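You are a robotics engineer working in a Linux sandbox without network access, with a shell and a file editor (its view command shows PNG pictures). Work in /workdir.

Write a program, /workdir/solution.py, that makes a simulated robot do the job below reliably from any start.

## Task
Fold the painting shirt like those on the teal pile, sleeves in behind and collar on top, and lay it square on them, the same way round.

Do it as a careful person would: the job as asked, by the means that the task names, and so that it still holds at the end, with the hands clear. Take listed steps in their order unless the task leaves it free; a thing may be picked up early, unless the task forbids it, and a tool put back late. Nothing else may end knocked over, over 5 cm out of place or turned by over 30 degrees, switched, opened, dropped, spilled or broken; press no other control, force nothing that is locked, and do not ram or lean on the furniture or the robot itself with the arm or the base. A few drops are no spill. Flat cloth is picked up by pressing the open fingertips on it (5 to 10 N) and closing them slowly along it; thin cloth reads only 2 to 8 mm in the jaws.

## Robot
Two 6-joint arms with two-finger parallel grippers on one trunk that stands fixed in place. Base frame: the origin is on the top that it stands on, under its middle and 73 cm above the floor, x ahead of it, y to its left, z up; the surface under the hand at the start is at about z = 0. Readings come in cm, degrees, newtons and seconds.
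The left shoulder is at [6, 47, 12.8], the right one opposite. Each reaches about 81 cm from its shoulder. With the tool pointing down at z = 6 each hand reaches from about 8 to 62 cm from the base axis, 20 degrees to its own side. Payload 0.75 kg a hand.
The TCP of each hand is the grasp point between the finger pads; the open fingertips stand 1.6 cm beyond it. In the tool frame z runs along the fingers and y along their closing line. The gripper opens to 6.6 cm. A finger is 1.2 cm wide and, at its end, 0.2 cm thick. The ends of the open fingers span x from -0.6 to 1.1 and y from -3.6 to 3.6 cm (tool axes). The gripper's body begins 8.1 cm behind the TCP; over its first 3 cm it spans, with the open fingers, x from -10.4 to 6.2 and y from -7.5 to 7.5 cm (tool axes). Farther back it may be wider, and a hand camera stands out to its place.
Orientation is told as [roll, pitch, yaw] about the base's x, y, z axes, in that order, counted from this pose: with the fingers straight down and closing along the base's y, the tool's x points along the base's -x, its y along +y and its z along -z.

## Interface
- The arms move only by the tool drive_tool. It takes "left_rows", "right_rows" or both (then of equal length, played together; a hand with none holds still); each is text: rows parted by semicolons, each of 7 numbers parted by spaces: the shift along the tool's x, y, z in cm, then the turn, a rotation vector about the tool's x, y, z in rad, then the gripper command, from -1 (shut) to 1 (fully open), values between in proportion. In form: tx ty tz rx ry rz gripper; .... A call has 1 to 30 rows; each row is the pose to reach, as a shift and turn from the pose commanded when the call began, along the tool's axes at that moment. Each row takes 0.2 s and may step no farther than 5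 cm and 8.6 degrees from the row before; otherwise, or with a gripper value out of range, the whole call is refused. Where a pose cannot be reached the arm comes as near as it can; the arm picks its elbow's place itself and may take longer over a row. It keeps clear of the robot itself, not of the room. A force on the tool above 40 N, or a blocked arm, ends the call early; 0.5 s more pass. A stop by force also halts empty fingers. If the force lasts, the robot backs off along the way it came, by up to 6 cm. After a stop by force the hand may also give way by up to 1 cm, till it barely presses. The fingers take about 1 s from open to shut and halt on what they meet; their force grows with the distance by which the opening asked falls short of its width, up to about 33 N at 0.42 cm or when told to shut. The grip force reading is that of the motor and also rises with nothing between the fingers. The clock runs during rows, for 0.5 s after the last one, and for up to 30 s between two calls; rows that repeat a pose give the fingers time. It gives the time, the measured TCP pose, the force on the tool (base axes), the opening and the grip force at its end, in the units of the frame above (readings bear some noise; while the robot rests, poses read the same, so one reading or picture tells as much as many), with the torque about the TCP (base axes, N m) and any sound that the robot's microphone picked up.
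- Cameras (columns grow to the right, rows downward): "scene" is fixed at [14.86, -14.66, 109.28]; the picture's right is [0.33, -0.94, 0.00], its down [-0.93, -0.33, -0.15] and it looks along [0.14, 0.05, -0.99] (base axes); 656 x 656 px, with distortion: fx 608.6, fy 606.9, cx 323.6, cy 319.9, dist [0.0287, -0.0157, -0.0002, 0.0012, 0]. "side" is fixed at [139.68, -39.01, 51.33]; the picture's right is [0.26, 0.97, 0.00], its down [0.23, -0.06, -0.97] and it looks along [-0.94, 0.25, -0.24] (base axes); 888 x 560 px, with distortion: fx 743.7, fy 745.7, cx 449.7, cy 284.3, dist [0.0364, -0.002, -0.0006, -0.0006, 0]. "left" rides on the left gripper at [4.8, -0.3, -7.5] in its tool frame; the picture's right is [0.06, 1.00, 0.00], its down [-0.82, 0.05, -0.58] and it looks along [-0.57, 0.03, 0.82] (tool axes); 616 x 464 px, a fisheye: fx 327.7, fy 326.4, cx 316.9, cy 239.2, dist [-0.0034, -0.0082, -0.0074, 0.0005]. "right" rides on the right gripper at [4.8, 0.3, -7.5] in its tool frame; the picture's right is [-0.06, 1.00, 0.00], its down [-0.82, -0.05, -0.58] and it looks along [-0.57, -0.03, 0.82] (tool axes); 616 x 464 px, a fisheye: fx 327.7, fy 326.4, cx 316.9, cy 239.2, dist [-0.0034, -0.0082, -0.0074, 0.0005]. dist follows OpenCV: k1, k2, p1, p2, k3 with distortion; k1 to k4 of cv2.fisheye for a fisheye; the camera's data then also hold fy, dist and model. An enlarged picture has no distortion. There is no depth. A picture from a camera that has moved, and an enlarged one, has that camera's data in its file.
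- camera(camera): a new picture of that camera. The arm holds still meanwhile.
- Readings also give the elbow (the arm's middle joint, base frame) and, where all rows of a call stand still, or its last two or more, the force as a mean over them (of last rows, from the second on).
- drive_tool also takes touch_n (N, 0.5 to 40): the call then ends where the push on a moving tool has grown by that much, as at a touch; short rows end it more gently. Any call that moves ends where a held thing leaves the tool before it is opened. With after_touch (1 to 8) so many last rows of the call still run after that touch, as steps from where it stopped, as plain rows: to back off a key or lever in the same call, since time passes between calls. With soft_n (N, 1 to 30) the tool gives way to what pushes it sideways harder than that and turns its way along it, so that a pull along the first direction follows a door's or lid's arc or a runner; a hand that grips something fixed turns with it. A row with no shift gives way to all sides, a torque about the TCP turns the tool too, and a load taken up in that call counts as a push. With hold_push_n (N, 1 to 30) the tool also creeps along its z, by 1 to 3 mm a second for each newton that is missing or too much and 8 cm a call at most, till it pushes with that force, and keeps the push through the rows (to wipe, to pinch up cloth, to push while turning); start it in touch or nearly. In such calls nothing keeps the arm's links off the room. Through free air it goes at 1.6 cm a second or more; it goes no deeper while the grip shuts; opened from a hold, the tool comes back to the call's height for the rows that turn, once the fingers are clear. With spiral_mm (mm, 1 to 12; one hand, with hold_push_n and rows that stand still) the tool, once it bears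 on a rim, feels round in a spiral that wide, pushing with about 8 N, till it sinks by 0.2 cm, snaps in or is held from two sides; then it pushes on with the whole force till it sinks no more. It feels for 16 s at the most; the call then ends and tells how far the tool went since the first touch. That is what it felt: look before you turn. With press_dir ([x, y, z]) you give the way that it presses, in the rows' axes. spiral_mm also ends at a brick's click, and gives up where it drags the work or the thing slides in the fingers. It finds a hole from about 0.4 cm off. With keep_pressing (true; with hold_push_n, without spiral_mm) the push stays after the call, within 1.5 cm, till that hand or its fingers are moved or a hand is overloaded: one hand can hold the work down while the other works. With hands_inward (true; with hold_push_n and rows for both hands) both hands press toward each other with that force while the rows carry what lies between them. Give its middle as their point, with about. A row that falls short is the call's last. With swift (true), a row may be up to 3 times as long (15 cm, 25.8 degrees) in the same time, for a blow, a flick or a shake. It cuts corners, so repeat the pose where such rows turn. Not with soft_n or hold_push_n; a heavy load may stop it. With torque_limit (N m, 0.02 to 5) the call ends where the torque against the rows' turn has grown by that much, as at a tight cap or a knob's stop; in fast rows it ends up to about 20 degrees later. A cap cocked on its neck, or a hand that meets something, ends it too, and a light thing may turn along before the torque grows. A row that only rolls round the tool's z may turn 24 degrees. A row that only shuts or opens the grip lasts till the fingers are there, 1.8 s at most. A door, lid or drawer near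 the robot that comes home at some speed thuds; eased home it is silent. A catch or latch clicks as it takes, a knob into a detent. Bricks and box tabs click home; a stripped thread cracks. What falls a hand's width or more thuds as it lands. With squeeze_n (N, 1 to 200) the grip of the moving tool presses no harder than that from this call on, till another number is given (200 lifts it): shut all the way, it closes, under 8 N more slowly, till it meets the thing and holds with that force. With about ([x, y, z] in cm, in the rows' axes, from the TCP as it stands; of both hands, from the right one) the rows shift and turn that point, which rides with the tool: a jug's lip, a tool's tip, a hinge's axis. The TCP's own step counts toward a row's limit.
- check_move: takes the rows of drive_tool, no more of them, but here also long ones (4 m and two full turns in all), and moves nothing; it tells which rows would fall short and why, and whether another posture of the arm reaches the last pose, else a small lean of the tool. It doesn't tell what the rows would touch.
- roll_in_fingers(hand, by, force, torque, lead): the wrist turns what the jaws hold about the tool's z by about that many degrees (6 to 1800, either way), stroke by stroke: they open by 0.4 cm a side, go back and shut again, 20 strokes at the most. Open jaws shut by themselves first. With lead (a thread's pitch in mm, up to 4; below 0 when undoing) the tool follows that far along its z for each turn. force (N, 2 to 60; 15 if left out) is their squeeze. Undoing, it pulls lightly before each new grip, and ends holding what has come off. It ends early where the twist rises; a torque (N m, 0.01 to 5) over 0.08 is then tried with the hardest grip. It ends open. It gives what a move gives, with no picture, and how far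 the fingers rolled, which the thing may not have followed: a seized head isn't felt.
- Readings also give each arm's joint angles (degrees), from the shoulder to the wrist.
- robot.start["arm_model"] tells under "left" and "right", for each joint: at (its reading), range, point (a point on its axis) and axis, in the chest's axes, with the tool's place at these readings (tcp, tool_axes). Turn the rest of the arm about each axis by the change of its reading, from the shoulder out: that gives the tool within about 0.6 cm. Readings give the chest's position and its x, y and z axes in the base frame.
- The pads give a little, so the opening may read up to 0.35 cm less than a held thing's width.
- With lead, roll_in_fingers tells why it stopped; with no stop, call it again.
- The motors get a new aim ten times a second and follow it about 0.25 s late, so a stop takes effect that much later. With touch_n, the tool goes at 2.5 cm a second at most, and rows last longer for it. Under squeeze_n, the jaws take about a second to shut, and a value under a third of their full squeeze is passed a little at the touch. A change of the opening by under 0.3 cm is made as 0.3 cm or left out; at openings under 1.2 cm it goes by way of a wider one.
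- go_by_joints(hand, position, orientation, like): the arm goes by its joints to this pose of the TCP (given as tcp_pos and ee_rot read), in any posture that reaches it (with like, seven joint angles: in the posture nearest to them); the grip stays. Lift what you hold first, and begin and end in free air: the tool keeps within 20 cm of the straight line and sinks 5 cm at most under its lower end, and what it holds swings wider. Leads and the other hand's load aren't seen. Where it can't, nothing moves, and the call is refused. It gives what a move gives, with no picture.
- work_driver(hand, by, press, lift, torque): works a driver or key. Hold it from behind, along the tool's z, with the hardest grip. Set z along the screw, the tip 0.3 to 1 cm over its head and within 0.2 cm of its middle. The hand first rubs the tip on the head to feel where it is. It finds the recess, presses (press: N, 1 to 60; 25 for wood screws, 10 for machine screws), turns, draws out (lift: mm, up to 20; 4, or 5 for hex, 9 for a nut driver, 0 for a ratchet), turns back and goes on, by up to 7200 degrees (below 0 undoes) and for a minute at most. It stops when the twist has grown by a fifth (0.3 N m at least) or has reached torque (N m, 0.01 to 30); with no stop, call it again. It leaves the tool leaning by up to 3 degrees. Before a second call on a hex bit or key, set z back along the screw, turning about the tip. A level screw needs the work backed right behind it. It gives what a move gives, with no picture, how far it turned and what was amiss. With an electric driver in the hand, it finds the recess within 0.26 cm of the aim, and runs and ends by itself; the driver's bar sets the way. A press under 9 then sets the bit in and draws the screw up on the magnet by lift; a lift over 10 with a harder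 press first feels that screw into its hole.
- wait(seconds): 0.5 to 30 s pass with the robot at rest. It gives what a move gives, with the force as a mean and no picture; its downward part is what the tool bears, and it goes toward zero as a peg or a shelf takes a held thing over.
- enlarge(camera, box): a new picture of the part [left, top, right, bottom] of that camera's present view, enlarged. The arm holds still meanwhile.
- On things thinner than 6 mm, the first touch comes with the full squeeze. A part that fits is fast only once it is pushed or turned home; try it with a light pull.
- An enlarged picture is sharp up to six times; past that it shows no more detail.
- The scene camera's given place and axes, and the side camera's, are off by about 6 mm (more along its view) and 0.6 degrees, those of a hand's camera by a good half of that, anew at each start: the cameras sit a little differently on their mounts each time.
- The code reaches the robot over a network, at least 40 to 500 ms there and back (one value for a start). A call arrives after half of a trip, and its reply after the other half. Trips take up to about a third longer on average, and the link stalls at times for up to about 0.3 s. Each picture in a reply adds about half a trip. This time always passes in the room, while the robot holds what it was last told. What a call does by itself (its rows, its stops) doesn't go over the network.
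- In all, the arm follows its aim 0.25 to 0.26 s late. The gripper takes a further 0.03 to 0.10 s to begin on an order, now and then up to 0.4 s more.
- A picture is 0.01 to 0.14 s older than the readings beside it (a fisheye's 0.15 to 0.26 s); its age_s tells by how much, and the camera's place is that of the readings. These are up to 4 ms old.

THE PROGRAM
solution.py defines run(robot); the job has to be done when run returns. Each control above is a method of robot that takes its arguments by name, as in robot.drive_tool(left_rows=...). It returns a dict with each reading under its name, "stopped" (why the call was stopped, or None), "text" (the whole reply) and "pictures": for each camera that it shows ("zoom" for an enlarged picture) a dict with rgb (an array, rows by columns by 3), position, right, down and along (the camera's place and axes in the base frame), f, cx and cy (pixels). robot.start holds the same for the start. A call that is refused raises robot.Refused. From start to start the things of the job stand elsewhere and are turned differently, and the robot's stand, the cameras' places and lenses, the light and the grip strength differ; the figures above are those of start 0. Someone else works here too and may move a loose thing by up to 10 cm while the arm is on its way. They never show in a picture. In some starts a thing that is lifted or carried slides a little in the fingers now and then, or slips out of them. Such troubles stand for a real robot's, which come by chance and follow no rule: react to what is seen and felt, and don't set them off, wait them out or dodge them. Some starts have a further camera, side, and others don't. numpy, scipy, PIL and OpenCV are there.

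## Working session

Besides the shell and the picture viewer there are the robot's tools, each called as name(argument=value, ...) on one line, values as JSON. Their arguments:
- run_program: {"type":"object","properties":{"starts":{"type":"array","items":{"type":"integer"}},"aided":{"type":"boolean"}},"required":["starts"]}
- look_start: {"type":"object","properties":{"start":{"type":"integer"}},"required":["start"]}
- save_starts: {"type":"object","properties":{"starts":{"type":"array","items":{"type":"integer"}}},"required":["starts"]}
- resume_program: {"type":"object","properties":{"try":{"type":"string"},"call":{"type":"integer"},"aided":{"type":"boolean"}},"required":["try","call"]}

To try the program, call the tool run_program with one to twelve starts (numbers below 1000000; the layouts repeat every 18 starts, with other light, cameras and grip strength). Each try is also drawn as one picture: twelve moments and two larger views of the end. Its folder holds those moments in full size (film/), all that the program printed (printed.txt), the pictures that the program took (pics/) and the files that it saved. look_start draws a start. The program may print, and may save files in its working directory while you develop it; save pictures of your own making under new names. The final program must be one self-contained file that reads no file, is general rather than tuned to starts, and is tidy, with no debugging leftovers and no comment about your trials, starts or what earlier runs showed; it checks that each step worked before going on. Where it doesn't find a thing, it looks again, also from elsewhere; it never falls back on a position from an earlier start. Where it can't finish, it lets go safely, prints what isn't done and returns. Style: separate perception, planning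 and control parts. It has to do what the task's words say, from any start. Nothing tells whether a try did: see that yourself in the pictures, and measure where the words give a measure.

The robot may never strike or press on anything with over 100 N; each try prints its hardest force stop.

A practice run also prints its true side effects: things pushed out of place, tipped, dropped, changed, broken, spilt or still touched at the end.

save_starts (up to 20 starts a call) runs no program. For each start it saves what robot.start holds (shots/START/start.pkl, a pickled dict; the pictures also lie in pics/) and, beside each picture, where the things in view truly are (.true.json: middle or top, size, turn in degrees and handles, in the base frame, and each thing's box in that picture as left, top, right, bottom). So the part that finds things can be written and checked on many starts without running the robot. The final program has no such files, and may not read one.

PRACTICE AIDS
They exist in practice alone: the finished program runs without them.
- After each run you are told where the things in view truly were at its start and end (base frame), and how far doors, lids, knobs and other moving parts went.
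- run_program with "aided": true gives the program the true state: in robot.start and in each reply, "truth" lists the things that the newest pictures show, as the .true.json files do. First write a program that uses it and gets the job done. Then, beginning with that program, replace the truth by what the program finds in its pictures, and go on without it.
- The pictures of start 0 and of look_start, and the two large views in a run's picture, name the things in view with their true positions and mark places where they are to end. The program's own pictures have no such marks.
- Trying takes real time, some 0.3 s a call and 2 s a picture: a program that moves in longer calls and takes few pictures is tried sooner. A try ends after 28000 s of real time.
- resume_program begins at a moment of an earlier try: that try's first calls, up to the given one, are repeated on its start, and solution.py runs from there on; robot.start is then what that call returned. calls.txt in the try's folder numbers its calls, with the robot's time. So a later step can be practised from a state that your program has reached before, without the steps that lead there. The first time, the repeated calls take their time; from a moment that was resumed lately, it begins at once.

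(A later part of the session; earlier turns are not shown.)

```bash
cd /workdir && cat dev/s3_control.py
```

```text
# ---------------------------------------------------------------------------
# Control: arm geometry
# ---------------------------------------------------------------------------

SHOULDER = {hand: np.array([6.0, 47.0 * SIDE[hand], 12.8]) for hand in HANDS}
TOOL_DOWN = np.diag([-1.0, 1.0, -1.0])
WRIST_TO_TCP = 20.0
WRIST_REACH = 57.0
WRIST_ROLL = 163.0
FINGERTIP = 1.6
FULL_OPENING = 6.6
ARM_LENGTH = 60.6
COLUMN_CLEARANCE = 19.0
MAST_CLEARANCE = 14.0
LONGEST_ROW = 4.9
PARKED = {"left": (29.0, 56.0, 31.0), "right": (30.0, -48.0, 28.0)}
EXTRA_LEANS = np.array([(x, y) for x in range(-90, 91, 2) for y in range(-90, 91, 2) if np.hypot(x, y) <= 90], float)


@dataclass
class Pose:
    position: np.ndarray
    axes: np.ndarray

    def shifted(self, shift):
        return Pose(self.position + np.asarray(shift, float), self.axes)

    def toward(self, other, share):
        turn = Rotation.from_matrix(self.axes.T @ other.axes).as_rotvec()
        return Pose(self.position + share * (other.position - self.position),
                    self.axes @ turn_matrix(share * turn))

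    def angle_to(self, other):
        return np.degrees(Rotation.from_matrix(self.axes.T @ other.axes).magnitude())

    @property
    def tip(self):
        return self.position + FINGERTIP * self.axes[:, 2]

    @property
    def yaw(self):
        """The turn about the vertical that remains once the lean is taken out."""
        upright = Rotation.align_vectors([[0, 0, -1.0]], [self.axes[:, 2]])[0].as_matrix() @ self.axes
        return bearing(-upright[:2, 0])

    @property
    def lean(self):
        return np.degrees(np.arccos(np.clip(-self.axes[2, 2], -1.0, 1.0))) * unit(self.axes[:2, 2])


def outward(hand, point):
    return unit(np.asarray(point, float)[:2] - SHOULDER[hand][:2])


def tool_pose(tip, yaw, lean=(0.0, 0.0)):
    """The pose with the fingertips at tip, closing across yaw, and pointing lean degrees off straight down."""
    axes = turn_matrix(np.radians([lean[1], -lean[0], 0.0])) @ turn_matrix([0, 0, np.radians(yaw)]) @ TOOL_DOWN
    return Pose(np.asarray(tip, float) - FINGERTIP * axes[:, 2], axes)


def pointing(leans):
    """The direction of the fingers for each lean."""
    angle = np.radians(np.linalg.norm(leans, axis=-1, keepdims=True))
    return np.concatenate([np.radians(leans) * np.sinc(angle / np.pi), -np.cos(angle)], axis=-1)


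def within_reach(hand, tip, fingers, spare=0.0):
    """For each finger direction, whether the wrist is neither too far out, too near the robot nor bent too far."""
    wrist = np.asarray(tip, float) - (WRIST_TO_TCP + FINGERTIP) * fingers
    arm = wrist - SHOULDER[hand]
    length, span = np.linalg.norm(arm, axis=1), np.linalg.norm(arm[:, :2], axis=1)
    aside = SIDE[hand] * wrist[:, 1]
    clear = wrist[:, 0] > 17.8 - 0.25 * aside
    slope = np.arctan2(span, arm[:, 2]) + np.arccos(np.minimum(length / ARM_LENGTH, 1.0))
    bend = np.sin(slope) * np.sum(arm[:, :2] * fingers[:, :2], axis=1) / span + np.cos(slope) * fingers[:, 2]
    body = (np.asarray(tip, float) - 11.0 * fingers)[:, :2]
    clear &= np.linalg.norm(body - SHOULDER[hand][:2], axis=1) > COLUMN_CLEARANCE
    clear &= np.linalg.norm(body, axis=1) > MAST_CLEARANCE
    return clear & (length > 16.0) & (length < WRIST_REACH - spare) & (bend > np.cos(np.radians(118.0)))


def leaning_pose(hand, tip, yaw, lean=(0.0, 0.0), level=False):
    """tool_pose with the least further lean that the arm needs, or None; level keeps the fingertips equally high."""
    way = bearing(outward(hand, tip))
    yaw = way + np.clip(yaw - way if abs(yaw - way) < 215.0 else wrapped(yaw - way), -WRIST_ROLL, WRIST_ROLL)
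    leans = np.asarray(lean, float) + EXTRA_LEANS
    cost = np.linalg.norm(EXTRA_LEANS, axis=1)
    if level:
        askew = np.abs(leans @ direction(yaw + 90.0))
        cost = np.where((askew < 12.0) & (np.linalg.norm(leans, axis=1) < 52.0), cost + 6.0 * askew, np.inf)
    cost[~within_reach(hand, tip, pointing(leans))] = np.inf
    best = np.argmin(cost)
    return tool_pose(tip, yaw, leans[best]) if np.isfinite(cost[best]) else None


def hand_pose(hand, tip, yaw, lean=(0.0, 0.0), level=False):
    pose = leaning_pose(hand, tip, yaw, lean, level)
    if pose is None:
        raise Setback(f"the {hand} hand can't reach {np.round(tip, 1)}")
    return pose


def arm_joints(hand, pose):
    """How far the shoulder and the elbow are bent, and how far out the wrist is."""
    arm = pose.position - WRIST_TO_TCP * pose.axes[:, 2] - SHOULDER[hand]
    half, span = np.arccos(min(np.linalg.norm(arm) / ARM_LENGTH, 1.0)), np.linalg.norm(arm[:2])
    return np.degrees([np.arctan2(span, arm[2]) - half, 2.0 * half]), span


@dataclass(frozen=True)
class Slack:
    """Friction holds the shoulder and the elbow back while they lift, so the command has to lead the hand."""
    lifting: tuple = (0.0, 0.0)
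    lead: tuple = (0.0, 0.0, 0.0)

    def after(self, hand, last, pose):
        (bends, span), radial = arm_joints(hand, pose), at_height(outward(hand, pose.position), 0.0)
        lifting = np.clip(self.lifting + (arm_joints(hand, last)[0] - bends) / 0.8, 0.0, 1.0)
        lags = np.radians([0.0156 * span - 0.6, -0.15] + lifting * [0.0414 * span + 0.6, 1.1])
        elbow = SHOULDER[hand] + ARM_LENGTH / 2 * np.dot(direction(bends[0]), [[0.0, 0.0, 1.0], radial])
        change = np.cross(np.cross(radial, [0.0, 0.0, 1.0]), lags @ (pose.position - [SHOULDER[hand], elbow])) - self.lead
        room = max(LONGEST_ROW - np.linalg.norm(pose.position - last.position), 0.0)
        return Slack(lifting, self.lead + unit(change) * min(np.linalg.norm(change), room))


def jaw_yaw(hand, point, closing, near=None):
    """The yaw, nearest to near or to the arm's own direction, at which the jaws close along the given line."""
    near = bearing(outward(hand, point)) if near is None else near
    return near + wrapped(bearing(closing) + 90.0 - near, 180.0)


# ---------------------------------------------------------------------------
# Control: motion
# ---------------------------------------------------------------------------

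class Arms:
    """Moves the hands along paths given in the base frame."""

    ROWS_PER_CALL = 30
    TURN_PER_ROW = 8.0
    LOOK_HEIGHT = 4.5
    PINCH_VARIANTS = ((0.0, 0.0), (6.0, 1.0), (-3.0, 2.0))

    def __init__(self, robot):
        self.robot = robot
        self.reading = robot.start if "time" in robot.start else robot.wait(seconds=0.5)
        self.offset = {hand: np.zeros(3) for hand in HANDS}
        self.aim = {hand: self.pose(hand) for hand in HANDS}
        self.slack = {hand: Slack() for hand in HANDS}
        self.jaws = {hand: self.opening(hand) if self.opening(hand) > 1.5 else 0.0 for hand in HANDS}

    def pose(self, hand):
        turn = Rotation.from_euler("xyz", self.reading[f"{hand}_ee_rot"], degrees=True)
        return Pose(self.reading[f"{hand}_tcp_pos"] - self.offset[hand], turn.as_matrix() @ TOOL_DOWN)

    def register(self, hand, shift):
        """Notes by how much this hand's readings are off from the top view, where it now works."""
        self.aim[hand] = self.aim[hand].shifted(self.offset[hand] - at_height(shift, 0.0))
        self.offset[hand] = at_height(shift, 0.0)

    def reachable(self, hand, pose):
        """The pose itself, or the same fingertips with the lean that the arm needs."""
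        tip = pose.tip + self.offset[hand]
        if within_reach(hand, tip, pose.axes[None, :, 2], spare=-1.5)[0]:
            return pose
        leaning = leaning_pose(hand, tip, pose.yaw, pose.lean)
        return pose if leaning is None else leaning.shifted(-self.offset[hand])

    def opening(self, hand):
        return self.reading[f"{hand}_opening"]

    def order(self, control, **arguments):
        try:
            self.reading = control(**arguments)
        except self.robot.Refused as refusal:
            raise Setback(str(refusal)) from refusal

    def drive(self, steps, push=None, **options):
        """One call with a list of (pose, jaw opening) for each hand; returns how many of the rows were run.

        With push, the hands press straight down with that force meanwhile.
        """
        rows, slacks = {}, {}
        if push is not None:
            down = unit(sum(self.aim[hand].axes.T @ [0.0, 0.0, -1.0] for hand in steps))
            options.update(hold_push_n=push, press_dir=down.tolist())
        for hand, sequence in steps.items():
            last, slack = self.aim[hand], self.slack[hand]
            start, numbers, slacks[hand] = last.shifted(slack.lead), [], []
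            for pose, jaws in sequence:
                slack, last = slack if "hold_push_n" in options else slack.after(hand, last, pose), pose
                slacks[hand].append(slack)
                numbers.append((*start.axes.T @ (pose.position + slack.lead - start.position),
                                *Rotation.from_matrix(start.axes.T @ pose.axes).as_rotvec(),
                                2.0 * jaws / FULL_OPENING - 1.0))
            rows[f"{hand}_rows"] = "; ".join(" ".join(f"{value:.4f}" for value in row) for row in numbers)
        self.order(self.robot.drive_tool, **rows, **options)
        short = re.search(r"(\w+) hand out of reach.*?row (\d+)", self.reading["text"])
        done = int(short[2]) if short else len(next(iter(steps.values())))
        for hand, sequence in steps.items():
            (self.aim[hand], self.jaws[hand]), self.slack[hand] = sequence[done - 1], slacks[hand][done - 1]
            if self.reading["stopped"] or (short and short[1] == hand):
                self.aim[hand], self.slack[hand] = self.pose(hand), Slack()
        return done

    def subdivided(self, stops, step):
        """The stops, each a pose for every hand, with as many more between them as rows of that length need."""
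        last, rows = self.aim, []
        for stop in stops:
            count = int(np.ceil(max(max(np.linalg.norm(pose.position - last[hand].position) / step,
                                        last[hand].angle_to(pose) / self.TURN_PER_ROW, 1.0)
                                    for hand, pose in stop.items()) - 1e-6))
            rows += [{hand: last[hand].toward(pose, (k + 1) / count) for hand, pose in stop.items()}
                     for k in range(count)]
            last = stop
        return rows

    def follow(self, paths, step=4.0, jaws=None, **options):
        """Runs through equally long lists of poses, one list a hand, at about step cm a row."""
        stops = self.subdivided([dict(zip(paths, poses)) for poses in zip(*paths.values())], step)
        stops = [{hand: self.reachable(hand, pose) for hand, pose in stop.items()} for stop in stops]
        shortfalls = 0
        while stops:
            stops = self.subdivided(stops, min(step + 1.5, LONGEST_ROW))
            rows = stops[:self.ROWS_PER_CALL]
            done = self.drive({hand: [(row[hand], self.jaws[hand] if jaws is None else jaws) for row in rows]
                               for hand in paths}, **options)
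            shortfalls += done < len(rows)
            if self.reading["stopped"] or shortfalls > 6:
                raise Setback(self.reading["stopped"] or "the way is out of reach")
            stops = stops[done:]

    def move(self, poses, **options):
        self.follow({hand: [pose] for hand, pose in poses.items()}, **options)

    def set_jaws(self, hands, opening, rows=1, **options):
        self.drive({hand: [(self.aim[hand], self.jaws[hand] + (opening - self.jaws[hand]) * (k + 1) / rows)
                           for k in range(rows)] for hand in hands}, **options)

    def settle(self, poses):
        """Takes out what the soft joints leave of the way, sideways; returns the poses to ask for."""
        return {hand: pose.shifted(0.8 * (pose.position - self.pose(hand).position) * [1, 1, 0])
                for hand, pose in poses.items()}

    def arrive(self, paths, **options):
        """Follows the paths and then makes up for what the hands have fallen short by."""
        self.follow(paths, **options)
        self.move(self.settle({hand: path[-1] for hand, path in paths.items()}))

    def carry(self, paths, **options):
        """Takes cloth along the paths; if a hand loses it, both go back the way they came."""
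        paths = {hand: [self.aim[hand]] + path for hand, path in paths.items()}
        try:
            self.arrive({hand: path[1:] for hand, path in paths.items()}, **options)
            self.check_grips(paths)
        except Setback as setback:
            passed = np.argmin(sum(np.linalg.norm([pose.position - self.aim[hand].position for pose in path], axis=1)
                                   for hand, path in paths.items()))
            self.follow({hand: path[passed:0:-1] + [path[0].shifted([0, 0, 1.0])] for hand, path in paths.items()},
                        **options)
            raise Missed(str(setback)) from setback

    def take_hold(self, hand, pinch, push=8.0):
        """Presses the open fingertips on the cloth and shuts them along it; returns where they took hold."""
        sweep = at_height(-pinch.out * pinch.opening / 2, 0.0)
        self.drive({hand: [(self.aim[hand], pinch.opening)] * 8}, push)
        grip = Pose(self.pose(hand).position + sweep, pinch.pose.axes)
        done = self.drive({hand: [(self.aim[hand].shifted(share * sweep), pinch.opening * (1 - share))
                                  for share in (0.25, 0.5, 0.75, 1.0)]}, push)
        if done < 4 or self.reading["stopped"]:
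            self.set_jaws([hand], 0.0, 2)
        else:
            self.aim[hand] = self.aim[hand].shifted([0, 0, self.pose(hand).position[2] - self.aim[hand].position[2]])
        return grip

    def pinch(self, pinches, least):
        """Takes hold with each hand, anew tilted and farther in while the jaws hold less than that much cloth."""
        grips = {}
        for variant in self.PINCH_VARIANTS:
            rest = {hand: pinch.varied(*variant) for hand, pinch in pinches.items() if hand not in grips}
            poses = {hand: pinch.pose for hand, pinch in rest.items()}
            self.move({hand: pose.shifted([0, 0, 3.0]) for hand, pose in poses.items()}, step=1.5,
                      jaws=max(pinch.opening for pinch in rest.values()))
            self.move({hand: pose.shifted([0, 0, 1.8]) for hand, pose in self.settle(poses).items()}, step=1.5)
            for hand, pinch in rest.items():
                grip = self.take_hold(hand, pinch)
                if self.holds(hand) and self.opening(hand) > least:
                    grips[hand] = grip
                else:
                    self.drive({hand: [(self.aim[hand].shifted(at_height(pinch.out * opening / 2, 0.3)), opening)
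                                       for opening in (1.5, 3.0)]})
            if len(grips) == len(pinches):
                return grips
        raise Missed("the jaws took too little cloth")

    def slide(self, paths, jaws=1.5, push=4.0):
        """Presses the fingertips on the cloth at the paths' first poses and takes it along them."""
        self.hover({hand: path[0] for hand, path in paths.items()}, 1.2, jaws)
        self.set_jaws(paths, jaws, 6, hold_push_n=push)
        self.drive({hand: [(pose.shifted([0, 0, 1.2]), jaws) for pose in path[1:]] for hand, path in paths.items()},
                   hold_push_n=push)
        self.move({hand: self.aim[hand].shifted([0, 0, 8.0]) for hand in paths}, step=2.5)

    def stroke(self, paths, jaws=5.0, push=1.5):
        """Draws the fingertips lightly over the cloth along the paths."""
        self.hover({hand: path[0] for hand, path in paths.items()}, 1.2, jaws)
        self.drive({hand: [(self.aim[hand], jaws)] * 6 for hand in paths}, push)
        self.drive({hand: [(pose.shifted([0, 0, 1.2]), jaws) for pose in path[1:]] for hand, path in paths.items()}, push)
        self.move({hand: self.aim[hand].shifted([0, 0, 8.0]) for hand in paths}, step=2.5)

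    def sweep(self, hand, path):
        """Takes the open fingertips along the path at the height of the table, which they feel for at its start."""
        self.hover({hand: path[0]}, 1.0)
        self.drive({hand: [(self.aim[hand], FULL_OPENING)] * 9}, 3.0)
        height = self.pose(hand).tip[2]
        if height > 2.0:
            raise Perched("the fingertips have come down on something")
        self.move({hand: path[0].shifted([0, 0, 11.0])})
        if height > -0.5:
            path = [pose.shifted([0, 0, height - pose.tip[2]]) for pose in path]
        self.hover({hand: path[0]}, 0.0)
        self.follow({hand: path[1:]}, step=1.2)
        self.move({hand: path[-1].shifted([0, 0, 13.0])})

    def holds(self, hand):
        return self.jaws[hand] == 0.0 and 0.07 < self.opening(hand) < 2.0

    def check_grips(self, hands):
        for hand in hands:
            if not self.holds(hand):
                raise Setback(f"the cloth has slipped out of the {hand} hand")

    def release(self, strokes, opening=2.2, rise=8.0):
        """Opens the jaws, strokes the pinched edge flat along the given shifts and lifts the hands."""
        self.set_jaws(strokes, opening, 2)
        self.follow({hand: [hand_pose(hand, self.aim[hand].tip + at_height(stroke, up), self.aim[hand].yaw,
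                                      self.aim[hand].lean) for up in (0.3, rise)]
                     for hand, stroke in strokes.items()}, step=2.0)

    def release_edge(self, hands, out):
        """Opens the jaws outward, so that the cloth stays where the inner fingertips have it, and lifts the hands."""
        self.drive({hand: [(self.aim[hand].shifted(at_height(out * opening / 2, 0.0)), opening)
                           for opening in (1.5, 3.0)] for hand in hands})
        self.follow({hand: [self.aim[hand].shifted(at_height(1.5 * out, up)) for up in (0.5, 9.0)] for hand in hands},
                    step=2.0)

    def go_by_joints(self, hand, pose):
        """Goes through free air, which also makes the commanded pose a known one again."""
        turn = Rotation.from_matrix(pose.axes @ TOOL_DOWN).as_euler("xyz", degrees=True)
        way = bearing(outward(hand, pose.position))
        posture = [-SIDE[hand] * way, 0.0, 0.0, 90.0, 0.0, 70.0, SIDE[hand] * wrapped(pose.yaw - way)]
        self.order(self.robot.go_by_joints, hand=hand, position=pose.position.tolist(), orientation=turn.tolist(),
                   like=[float(angle) for angle in posture])
        self.aim[hand], self.slack[hand] = self.pose(hand) if self.reading["stopped"] else pose, Slack()

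    def go(self, hand, pose):
        """Goes by the joints; where the robot finds no way, it first edges nearer in a straight line."""
        self.register(hand, (0.0, 0.0))
        for _ in range(3):
            try:
                self.go_by_joints(hand, pose)
                break
            except Setback:
                self.move({hand: self.aim[hand].shifted(0.35 * (pose.tip - self.aim[hand].tip) + [0.0, 0.0, 3.0])})
        else:
            self.go_by_joints(hand, pose)
        if self.reading["stopped"]:
            raise Setback(self.reading["stopped"])

    def hover(self, poses, height, jaws=FULL_OPENING):
        """Brings the hands over the poses, well apart at first, and down to that height above them."""
        middle = np.mean([pose.tip for pose in poses.values()], axis=0)
        for hand, pose in sorted(poses.items(), key=lambda item: item[1].tip[0]):
            aside = np.clip(13.0 - np.linalg.norm(pose.tip - middle), 0.0, 6.0) * (len(poses) - 1) * SIDE[hand]
            self.go(hand, hand_pose(hand, pose.tip + [0.0, aside, 14.0], pose.yaw, pose.lean))
        self.follow({hand: [pose.shifted([0, 0, height + 5.0]), pose.shifted([0, 0, height])]
                     for hand, pose in poses.items()}, step=3.0, jaws=jaws)

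    def park(self, hands=HANDS):
        """Takes the hands out of the way; first the one that is farther out, as the other would run into it."""
        for hand in sorted(hands, key=lambda hand: -self.aim[hand].position[0]):
            pose = hand_pose(hand, PARKED[hand], 0.0)
            if np.linalg.norm(self.aim[hand].position - pose.position) > 0.1:
                self.go(hand, pose)
```

```bash
cd /workdir && sed -n 1,330p dev/s2_see.py
```

```text
# ---------------------------------------------------------------------------
# Perception: pictures and top views
# ---------------------------------------------------------------------------

CELL = 0.25
MAST_FOOT = 5.4
CORNER = np.array([-8.0, -50.0])
GRID = CORNER + CELL * np.stack(np.meshgrid(np.arange(296), np.arange(496), indexing="ij"), axis=-1)


def lifted(points, z):
    points = np.asarray(points, float)
    return np.concatenate([points, np.full(points.shape[:-1] + (1,), z)], axis=-1)


def project(camera, points):
    """The column and row at which each point shows; far outside the picture if it doesn't."""
    offset = np.asarray(points, float) - camera["position"]
    x, y, z = (offset @ np.asarray(camera[axis], float) for axis in ("right", "down", "along"))
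    k = camera.get("dist")
    if camera.get("model") == "fisheye":
        radius = np.hypot(x, y) + 1e-9
        angle = np.arctan2(radius, z)
        scale = angle * np.polyval([k[3], k[2], k[1], k[0], 1.0], angle ** 2) / radius
        u, v, shown = x * scale, y * scale, angle < 1.0
    else:
        u, v = x / np.maximum(z, 1.0), y / np.maximum(z, 1.0)
        square = u * u + v * v
        shown = (z > 1.0) & (square < 2.0)
        if k is not None:
            scale = np.polyval([k[4], k[1], k[0], 1.0], square)
            u, v = (u * scale + 2 * k[2] * u * v + k[3] * (square + 2 * u * u),
                    v * scale + 2 * k[3] * u * v + k[2] * (square + 2 * v * v))
    pixels = np.stack([camera["f"] * u + camera["cx"], camera.get("fy", camera["f"]) * v + camera["cy"]], axis=-1)
    return np.where(shown[..., None], pixels, -1e4)


def in_picture(camera, pixels, margin=2.0):
    """Which pixels lie in the picture and, for a hand's camera, beside or between its open fingers."""
    rows, columns = camera["rgb"].shape[:2]
    shown = np.all((pixels > margin) & (pixels < np.array([columns, rows]) - 1.0 - margin), axis=-1)
    if camera.get("model") == "fisheye":
        aside, below = np.abs(pixels[..., 0] - camera["cx"]), pixels[..., 1] - camera["cy"]
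        shown &= (below + margin < np.clip(0.4 * aside - 104.0, -74.0, -15.0)) | (aside + margin < 58.0 + 0.16 * below)
    return shown


def at_pixels(image, pixels):
    return ndimage.map_coordinates(image, [pixels[..., 1], pixels[..., 0]], order=1, mode="nearest")


def adjusted(camera, error):
    """The camera shifted by error[:3] and turned by error[3:] (degrees)."""
    turn = turn_matrix(np.radians(error[3:]))
    return {**camera, "position": np.asarray(camera["position"], float) + error[:3],
            **{axis: turn @ np.asarray(camera[axis], float) for axis in ("right", "down", "along")}}


def colours(camera):
    """How much greener, bluer and brighter than the wooden top each pixel is, as logarithms."""
    logs = np.log(cv2.GaussianBlur(np.asarray(camera["rgb"], np.float32), (0, 0), 0.8) + 2.0)
    pixels = project(camera, lifted(GRID[40:220:2, 20:420:2], 0.0))
    columns, rows = pixels[in_picture(camera, pixels)].astype(int).T
    table = logs[rows, columns] if len(rows) > 200 else logs.reshape(-1, 3)
    wood = table[(table[:, 0] > table[:, 2] + 0.2) & (table[:, 1] > table[:, 2] + 0.05)]
    logs = logs - np.median(wood if len(wood) > 50 else table, axis=0)
    return logs[..., 1] - logs[..., 0], logs[..., 2] - logs[..., 0], logs.mean(axis=-1)


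def disc(radius):
    size = 2 * int(round(radius / CELL)) + 1
    return cv2.getStructuringElement(cv2.MORPH_ELLIPSE, (size, size))


def grown(mask, by):
    """The mask with its edge moved out by so many cm, or in if by is negative."""
    operation = cv2.dilate if by > 0 else cv2.erode
    return operation(mask.astype(np.uint8), disc(abs(by))) > 0


def signed_distance(mask):
    """The distance to the mask's edge in cells, negative inside."""
    return np.where(mask, 0.5 - ndimage.distance_transform_edt(mask), ndimage.distance_transform_edt(~mask) - 0.5)


def sample(field, points):
    cells = (np.asarray(points, float) - CORNER) / CELL
    return ndimage.map_coordinates(np.asarray(field, np.float32), np.moveaxis(cells, -1, 0), order=1, mode="nearest")


def outline(mask, smoothing=0.3):
    """The mask's edge as evenly spaced points, counterclockwise."""
    contours, _ = cv2.findContours(mask.astype(np.uint8), cv2.RETR_EXTERNAL, cv2.CHAIN_APPROX_NONE)
    points = CORNER + CELL * max(contours, key=len)[:, 0, ::-1]
    points = ndimage.gaussian_filter1d(points, smoothing / CELL, axis=0, mode="wrap")
    following = np.roll(points, -1, axis=0)
    if np.sum(points[:, 0] * following[:, 1] - points[:, 1] * following[:, 0]) < 0:
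        points = points[::-1]
    points = np.vstack([points, points[:1]])
    walked = np.concatenate([[0.0], np.cumsum(np.linalg.norm(np.diff(points, axis=0), axis=1))])
    return np.column_stack([np.interp(np.arange(0.0, walked[-1], CELL), walked, points[:, k]) for k in (0, 1)])


@dataclass
class TopView:
    """The table as seen from straight above, true to scale at one height."""
    cloth: np.ndarray
    seen: np.ndarray
    petals: np.ndarray
    shade: np.ndarray

    @classmethod
    def of(cls, camera, z):
        pixels = project(camera, lifted(GRID, z))
        shown = in_picture(camera, pixels)
        green, blue, bright = (at_pixels(channel, pixels) for channel in colours(camera))
        purple = grown(grown(shown & (green < -0.2) & (blue > 0.1) & (bright > -1.6), -0.25), 0.25)
        white = shown & (green < 0.32) & (blue > 0.3) & (bright > -0.1) & grown(purple, 3.5)
        flower = purple | white
        cloth = (shown & (green > 0.32) & (blue > 0.4)) | flower
        cloth |= grown(grown(cloth, 0.5), -0.5) & grown(flower, 1.0)
        holes, count = ndimage.label(~cloth)
        cloth |= (np.bincount(holes.ravel()) * CELL ** 2 < 12.0)[holes]
        robot = grown(grown(~cloth & (bright < -0.55) & (blue > 0.08), -0.5), 0.75)
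        return cls(cloth, shown & (cloth | ~robot), purple.astype(float) - white, bright)

    def filled_in(self, other):
        gaps = ~grown(self.seen, -0.5) & other.seen
        return TopView(*(np.where(gaps, getattr(other, name), getattr(self, name))
                         for name in ("cloth", "seen", "petals", "shade")))

    def shirt(self, pile=None):
        """The largest stretch of cloth that isn't the pile, or None."""
        cloth = self.cloth if pile is None else self.cloth & (outside(pile, PILE_HALF, GRID) > 2.2)
        pieces, count = ndimage.label(grown(grown(cloth, -0.25), 0.25))
        areas = np.bincount(pieces.ravel(), minlength=2)[1:] * CELL ** 2
        return pieces == 1 + np.argmax(areas) if areas.max() > 60.0 else None

    def cut_off(self, mask):
        """The points at which the mask runs out of sight."""
        return GRID[mask & grown(~self.seen & (np.linalg.norm(GRID, axis=-1) > 9.0), 0.5)]


def matched(camera, view, z):
    """The hand camera turned so that it shows the cloth's edge where the view has it."""
    edge = GRID[view.cloth & ~grown(view.cloth, -0.25) & grown(view.seen, -1.0)]
    points = lifted(edge, z)
    points = points[in_picture(camera, project(camera, points), 12.0)]
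    if len(points) < 60:
        return camera
    green, blue, _ = colours(camera)
    distance = signed_distance(ndimage.binary_fill_holes((green > 0.32) & (blue > 0.4)))

    def misfit(error):
        off = at_pixels(distance, project(adjusted(camera, error), points)) / 3.0 + 0.3
        return np.concatenate([np.arcsinh(off) / np.sqrt(1.0 + np.abs(off) / 4.0) * np.sqrt(60.0 / len(points)),
                               error[:3] / 0.4, error[3:] / 2.5])

    guesses = [np.array([0.0, 0.0, 0.0, x, y, 0.0]) for x, y in ((0, 0), (3, 3), (3, -3), (-3, 3), (-3, -3))]
    fits = [optimize.least_squares(misfit, guess, max_nfev=30,
                                   jac=lambda error: optimize.approx_fprime(error, misfit, 0.05))
            for guess in guesses]
    return adjusted(camera, min(fits, key=lambda fit: fit.cost).x)


def edge_shift(camera, mask, around, z, reach=3.5):
    """By how much the cloth under the fingers, as the hand's camera shows it, lies off the mask."""
    steps = CELL * np.arange(-28, 29)
    near = np.stack(np.meshgrid(steps, steps, indexing="ij"), axis=-1)
    pixels = project(camera, lifted(around + near, z))
    green, blue, bright = (at_pixels(channel, pixels) for channel in colours(camera))
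    table = (np.abs(green) < 0.16) & (blue < 0.25) & (bright > -0.8)
    shown = (((green > 0.32) & (blue > 0.4)).astype(float) - table) * in_picture(camera, pixels)
    shown *= np.exp(-np.sum(near ** 2, axis=-1) / 40.0) * CELL ** 2
    steps = CELL * np.arange(-28 - int(reach / CELL), 29 + int(reach / CELL))
    wide = np.stack(np.meshgrid(steps, steps, indexing="ij"), axis=-1)
    known = np.tanh(-CELL * sample(signed_distance(mask), around + wide) / 0.3)
    score = cv2.matchTemplate(known.astype(np.float32), shown.astype(np.float32), cv2.TM_CCORR)
    shifts = -wide[28:-28, 28:-28]
    best = np.argmax(score - 0.3 * np.sum(shifts ** 2, axis=-1))
    return shifts.reshape(-1, 2)[best]


def mounting_error(camera):
    """How the scene camera truly sits, as far as the grey, round foot of the mast at the origin tells."""
    steps = np.arange(-4.0, 4.01, 0.1)
    middles = np.stack(np.meshgrid(steps, steps), axis=-1).reshape(-1, 1, 2)
    rim, grey = direction(np.arange(-100.0, 101.0, 5.0)).T, np.clip(colours(camera)[1], 0.0, 0.4)
    inner, outer = (project(camera, lifted(middles + (MAST_FOOT + off) * rim, 0.5)) for off in (-0.3, 0.3))
    contrast = np.mean((at_pixels(grey, inner) - at_pixels(grey, outer)) * in_picture(camera, outer), axis=1)
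    if contrast.max() < 0.12:
        return np.zeros(6)
    pixel = project(camera, at_height(middles[np.argmax(contrast), 0], 0.5))

    def misfit(error):
        return np.append(project(adjusted(camera, error), [0.0, 0.0, 0.5]) - pixel, error / [0.5, 0.5, 0.8, 0.5, 0.5, 0.5])

    return optimize.least_squares(misfit, np.zeros(6)).x


# ---------------------------------------------------------------------------
# Perception: the pile and the shirt
# ---------------------------------------------------------------------------

PILE_HALF = np.array([11.45, 9.45])
PILE_TOP = 4.2
STACK_TOP = 6.2
PILE_FLOWER = 6.1
FLOWER_MARGIN = 6.2

# Half the outline of the open shirt: down from the collar's tips, and out from its middle line.
HALF_SHIRT = np.array([(1.3, 0.0), (1.2, 2.3), (0.75, 4.3), (0.0, 5.3), (0.7, 5.9), (3.3, 13.9), (5.0, 18.0),
                       (10.5, 24.7), (18.9, 18.9), (16.8, 15.9), (42.9, 15.5)])
WHOLE_SHIRT = np.vstack([HALF_SHIRT[::-1], HALF_SHIRT[1:] * [1, -1]])
CUFF, HEM = HALF_SHIRT[7], HALF_SHIRT[-1]
FOLD_LINE = 9.2
MOST_TUCKED = 9.5
NEAREST_EDGE = 46.5


def outside(place, half, points):
    """How far points lie outside a rectangle with the given half sizes."""
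    return np.linalg.norm(np.maximum(np.abs(place.local(points)) - half, 0.0), axis=-1)


def find_flowers(view):
    """Each flower print as (clearness, place), best first; the heading is only known up to quarter turns."""
    x, y = np.meshgrid(*[CELL * np.arange(-22, 23)] * 2, indexing="ij")
    ring = (np.hypot(x, y) > 1.5) & (np.hypot(x, y) < 4.8)
    wave = ring * np.exp(4j * np.arctan2(y, x)) / ring.sum()
    response = cv2.filter2D(view.petals, -1, wave.real) + 1j * cv2.filter2D(view.petals, -1, wave.imag)
    clearness = np.abs(response)
    flowers = []
    for cell in np.argwhere((clearness > 0.12) & (clearness == ndimage.maximum_filter(clearness, 33))):
        peak = (np.linalg.norm(GRID - GRID[tuple(cell)], axis=-1) < 1.5) * np.maximum(
            clearness - 0.8 * clearness[tuple(cell)], 0.0)
        middle = np.tensordot(peak, GRID, 2) / peak.sum()
        flowers.append((clearness[tuple(cell)], Place(middle, np.degrees(np.angle(response[tuple(cell)])) / 4)))
    return sorted(flowers, key=lambda flower: -flower[0])


def find_stack(view, near=None):
    """The middle and heading of a folded shirt with its flower up, if given within reach of near; or None."""
    inner = np.array([(x, y) for x in np.linspace(-10, 10, 11) for y in np.linspace(-8, 8, 9)])
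    best, best_score = None, 0.85
    for clearness, flower in find_flowers(view):
        for quarter in range(4):
            heading = wrapped(flower.heading + 90.0 * quarter)
            place = Place(flower.origin - PILE_FLOWER * direction(heading), heading)
            if near is not None and (place.differs(near)[0] > 16.0 or place.differs(near)[1] > 45.0):
                continue
            seen = sample(view.seen, place.points(inner))
            score = (sample(view.cloth, place.points(inner)) @ seen) / max(seen.sum(), 30.0) + 0.3 * clearness
            if score > best_score:
                best, best_score = place, score
    return best


def whole_flower(view, place):
    return sample(view.seen, place.points([(PILE_FLOWER + x, y) for x in (-3, 3) for y in (-3, 3)])).min() > 0.5


def pile_moved(view, pile):
    """Whether the view shows bare table where the pile was, or a stretch of cloth that is neither pile nor shirt."""
    footprint = (outside(pile, PILE_HALF - 3.0, GRID) == 0.0) & view.seen
    shirt = view.shirt(pile)
    stray = view.cloth & (outside(pile, PILE_HALF, GRID) > 3.5) & (True if shirt is None else ~grown(shirt, 1.0))
    return area(footprint & ~view.cloth) > 15.0 or area(grown(stray, -0.5)) > 20.0


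def resampled(line, distances):
    walked = np.concatenate([[0.0], np.cumsum(np.linalg.norm(np.diff(line, axis=0), axis=1))])
    return np.column_stack([np.interp(distances, walked, line[:, k]) for k in (0, 1)])


@dataclass
class Neckline:
    """The collar on the cloth's outline; the place's heading points from it into the shirt."""
    place: Place
    misfit: float
    edge: np.ndarray

    def shoulder(self, side, along):
        """The point so far along the edge from the collar's middle, and the way out of the cloth there."""
        root = self.place.points(resampled(HALF_SHIRT, [8.0])[0] * [1, side])
        index = np.argmin(np.linalg.norm(self.edge - root, axis=1)) - int(round(side * (along - 8.0) / CELL))
        before, point, after = (self.edge[(index + step) % len(self.edge)] for step in (-7, 0, 7))
        return point, direction(bearing(after - before) - 90.0)

    def reach(self, side):
        """The farthest that the outline is still where the open shirt's shoulder is, and runs as that does."""
        for along in np.arange(17.0, 8.0, -0.5):
            point, out = self.shoulder(side, along)
            drop = side * wrapped(bearing(resampled(HALF_SHIRT, [along])[0] * [1, side]) - bearing(self.place.local(point)))
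            if drop < 14.0 and abs(wrapped(bearing(out) - self.place.heading - 160.0 * side)) < 33.0:
                return along
        return 8.0


def find_neckline(mask, span=9.5):
    edge = outline(mask)
    steps = np.arange(-int(span / CELL), int(span / CELL) + 1)
    pieces = edge[(np.arange(len(edge))[:, None] + steps) % len(edge)] @ [1.0, 1j]
    best = None
    for stretch in (0.92, 1.0, 1.08):
        for depth in (1.0, 1.6):
            half = HALF_SHIRT[:7].copy()
            half[:3, 0] *= depth
            model = resampled(half * stretch, np.abs(steps) * CELL) * np.column_stack([np.ones(len(steps)), -np.sign(steps)])
            model = ndimage.gaussian_filter1d(model, 0.3 / CELL, axis=0, mode="nearest") @ [1.0, 1j]
            weight = np.where(np.abs(steps) * CELL < 7.0, 1.0, 0.4)
            weight /= weight.sum()
            centred, middle = model - model @ weight, pieces @ weight
            turn = (pieces - middle[:, None]) @ (weight * np.conj(centred))
            turn /= np.abs(turn)
            misfit = np.sqrt(np.abs(pieces - middle[:, None] - turn[:, None] * centred) ** 2 @ weight)
            k = int(np.argmin(misfit))
            if best is None or misfit[k] < best.misfit:
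                origin = middle[k] - turn[k] * (model @ weight)
                best = Neckline(Place(np.array([origin.real, origin.imag]), np.degrees(np.angle(turn[k]))),
                                misfit[k], edge)
    return best


def clean_shoulder(view, neckline, side):
    """How far from the collar's middle the shoulder runs straight, with no fold lying on it."""
    shade = ndimage.gaussian_filter(view.shade, 0.25 / CELL)
    strip = np.array([(-inward, aside) for inward in np.arange(0.9, 3.3, 0.25) for aside in np.arange(-1.0, 1.1, 0.25)])
```

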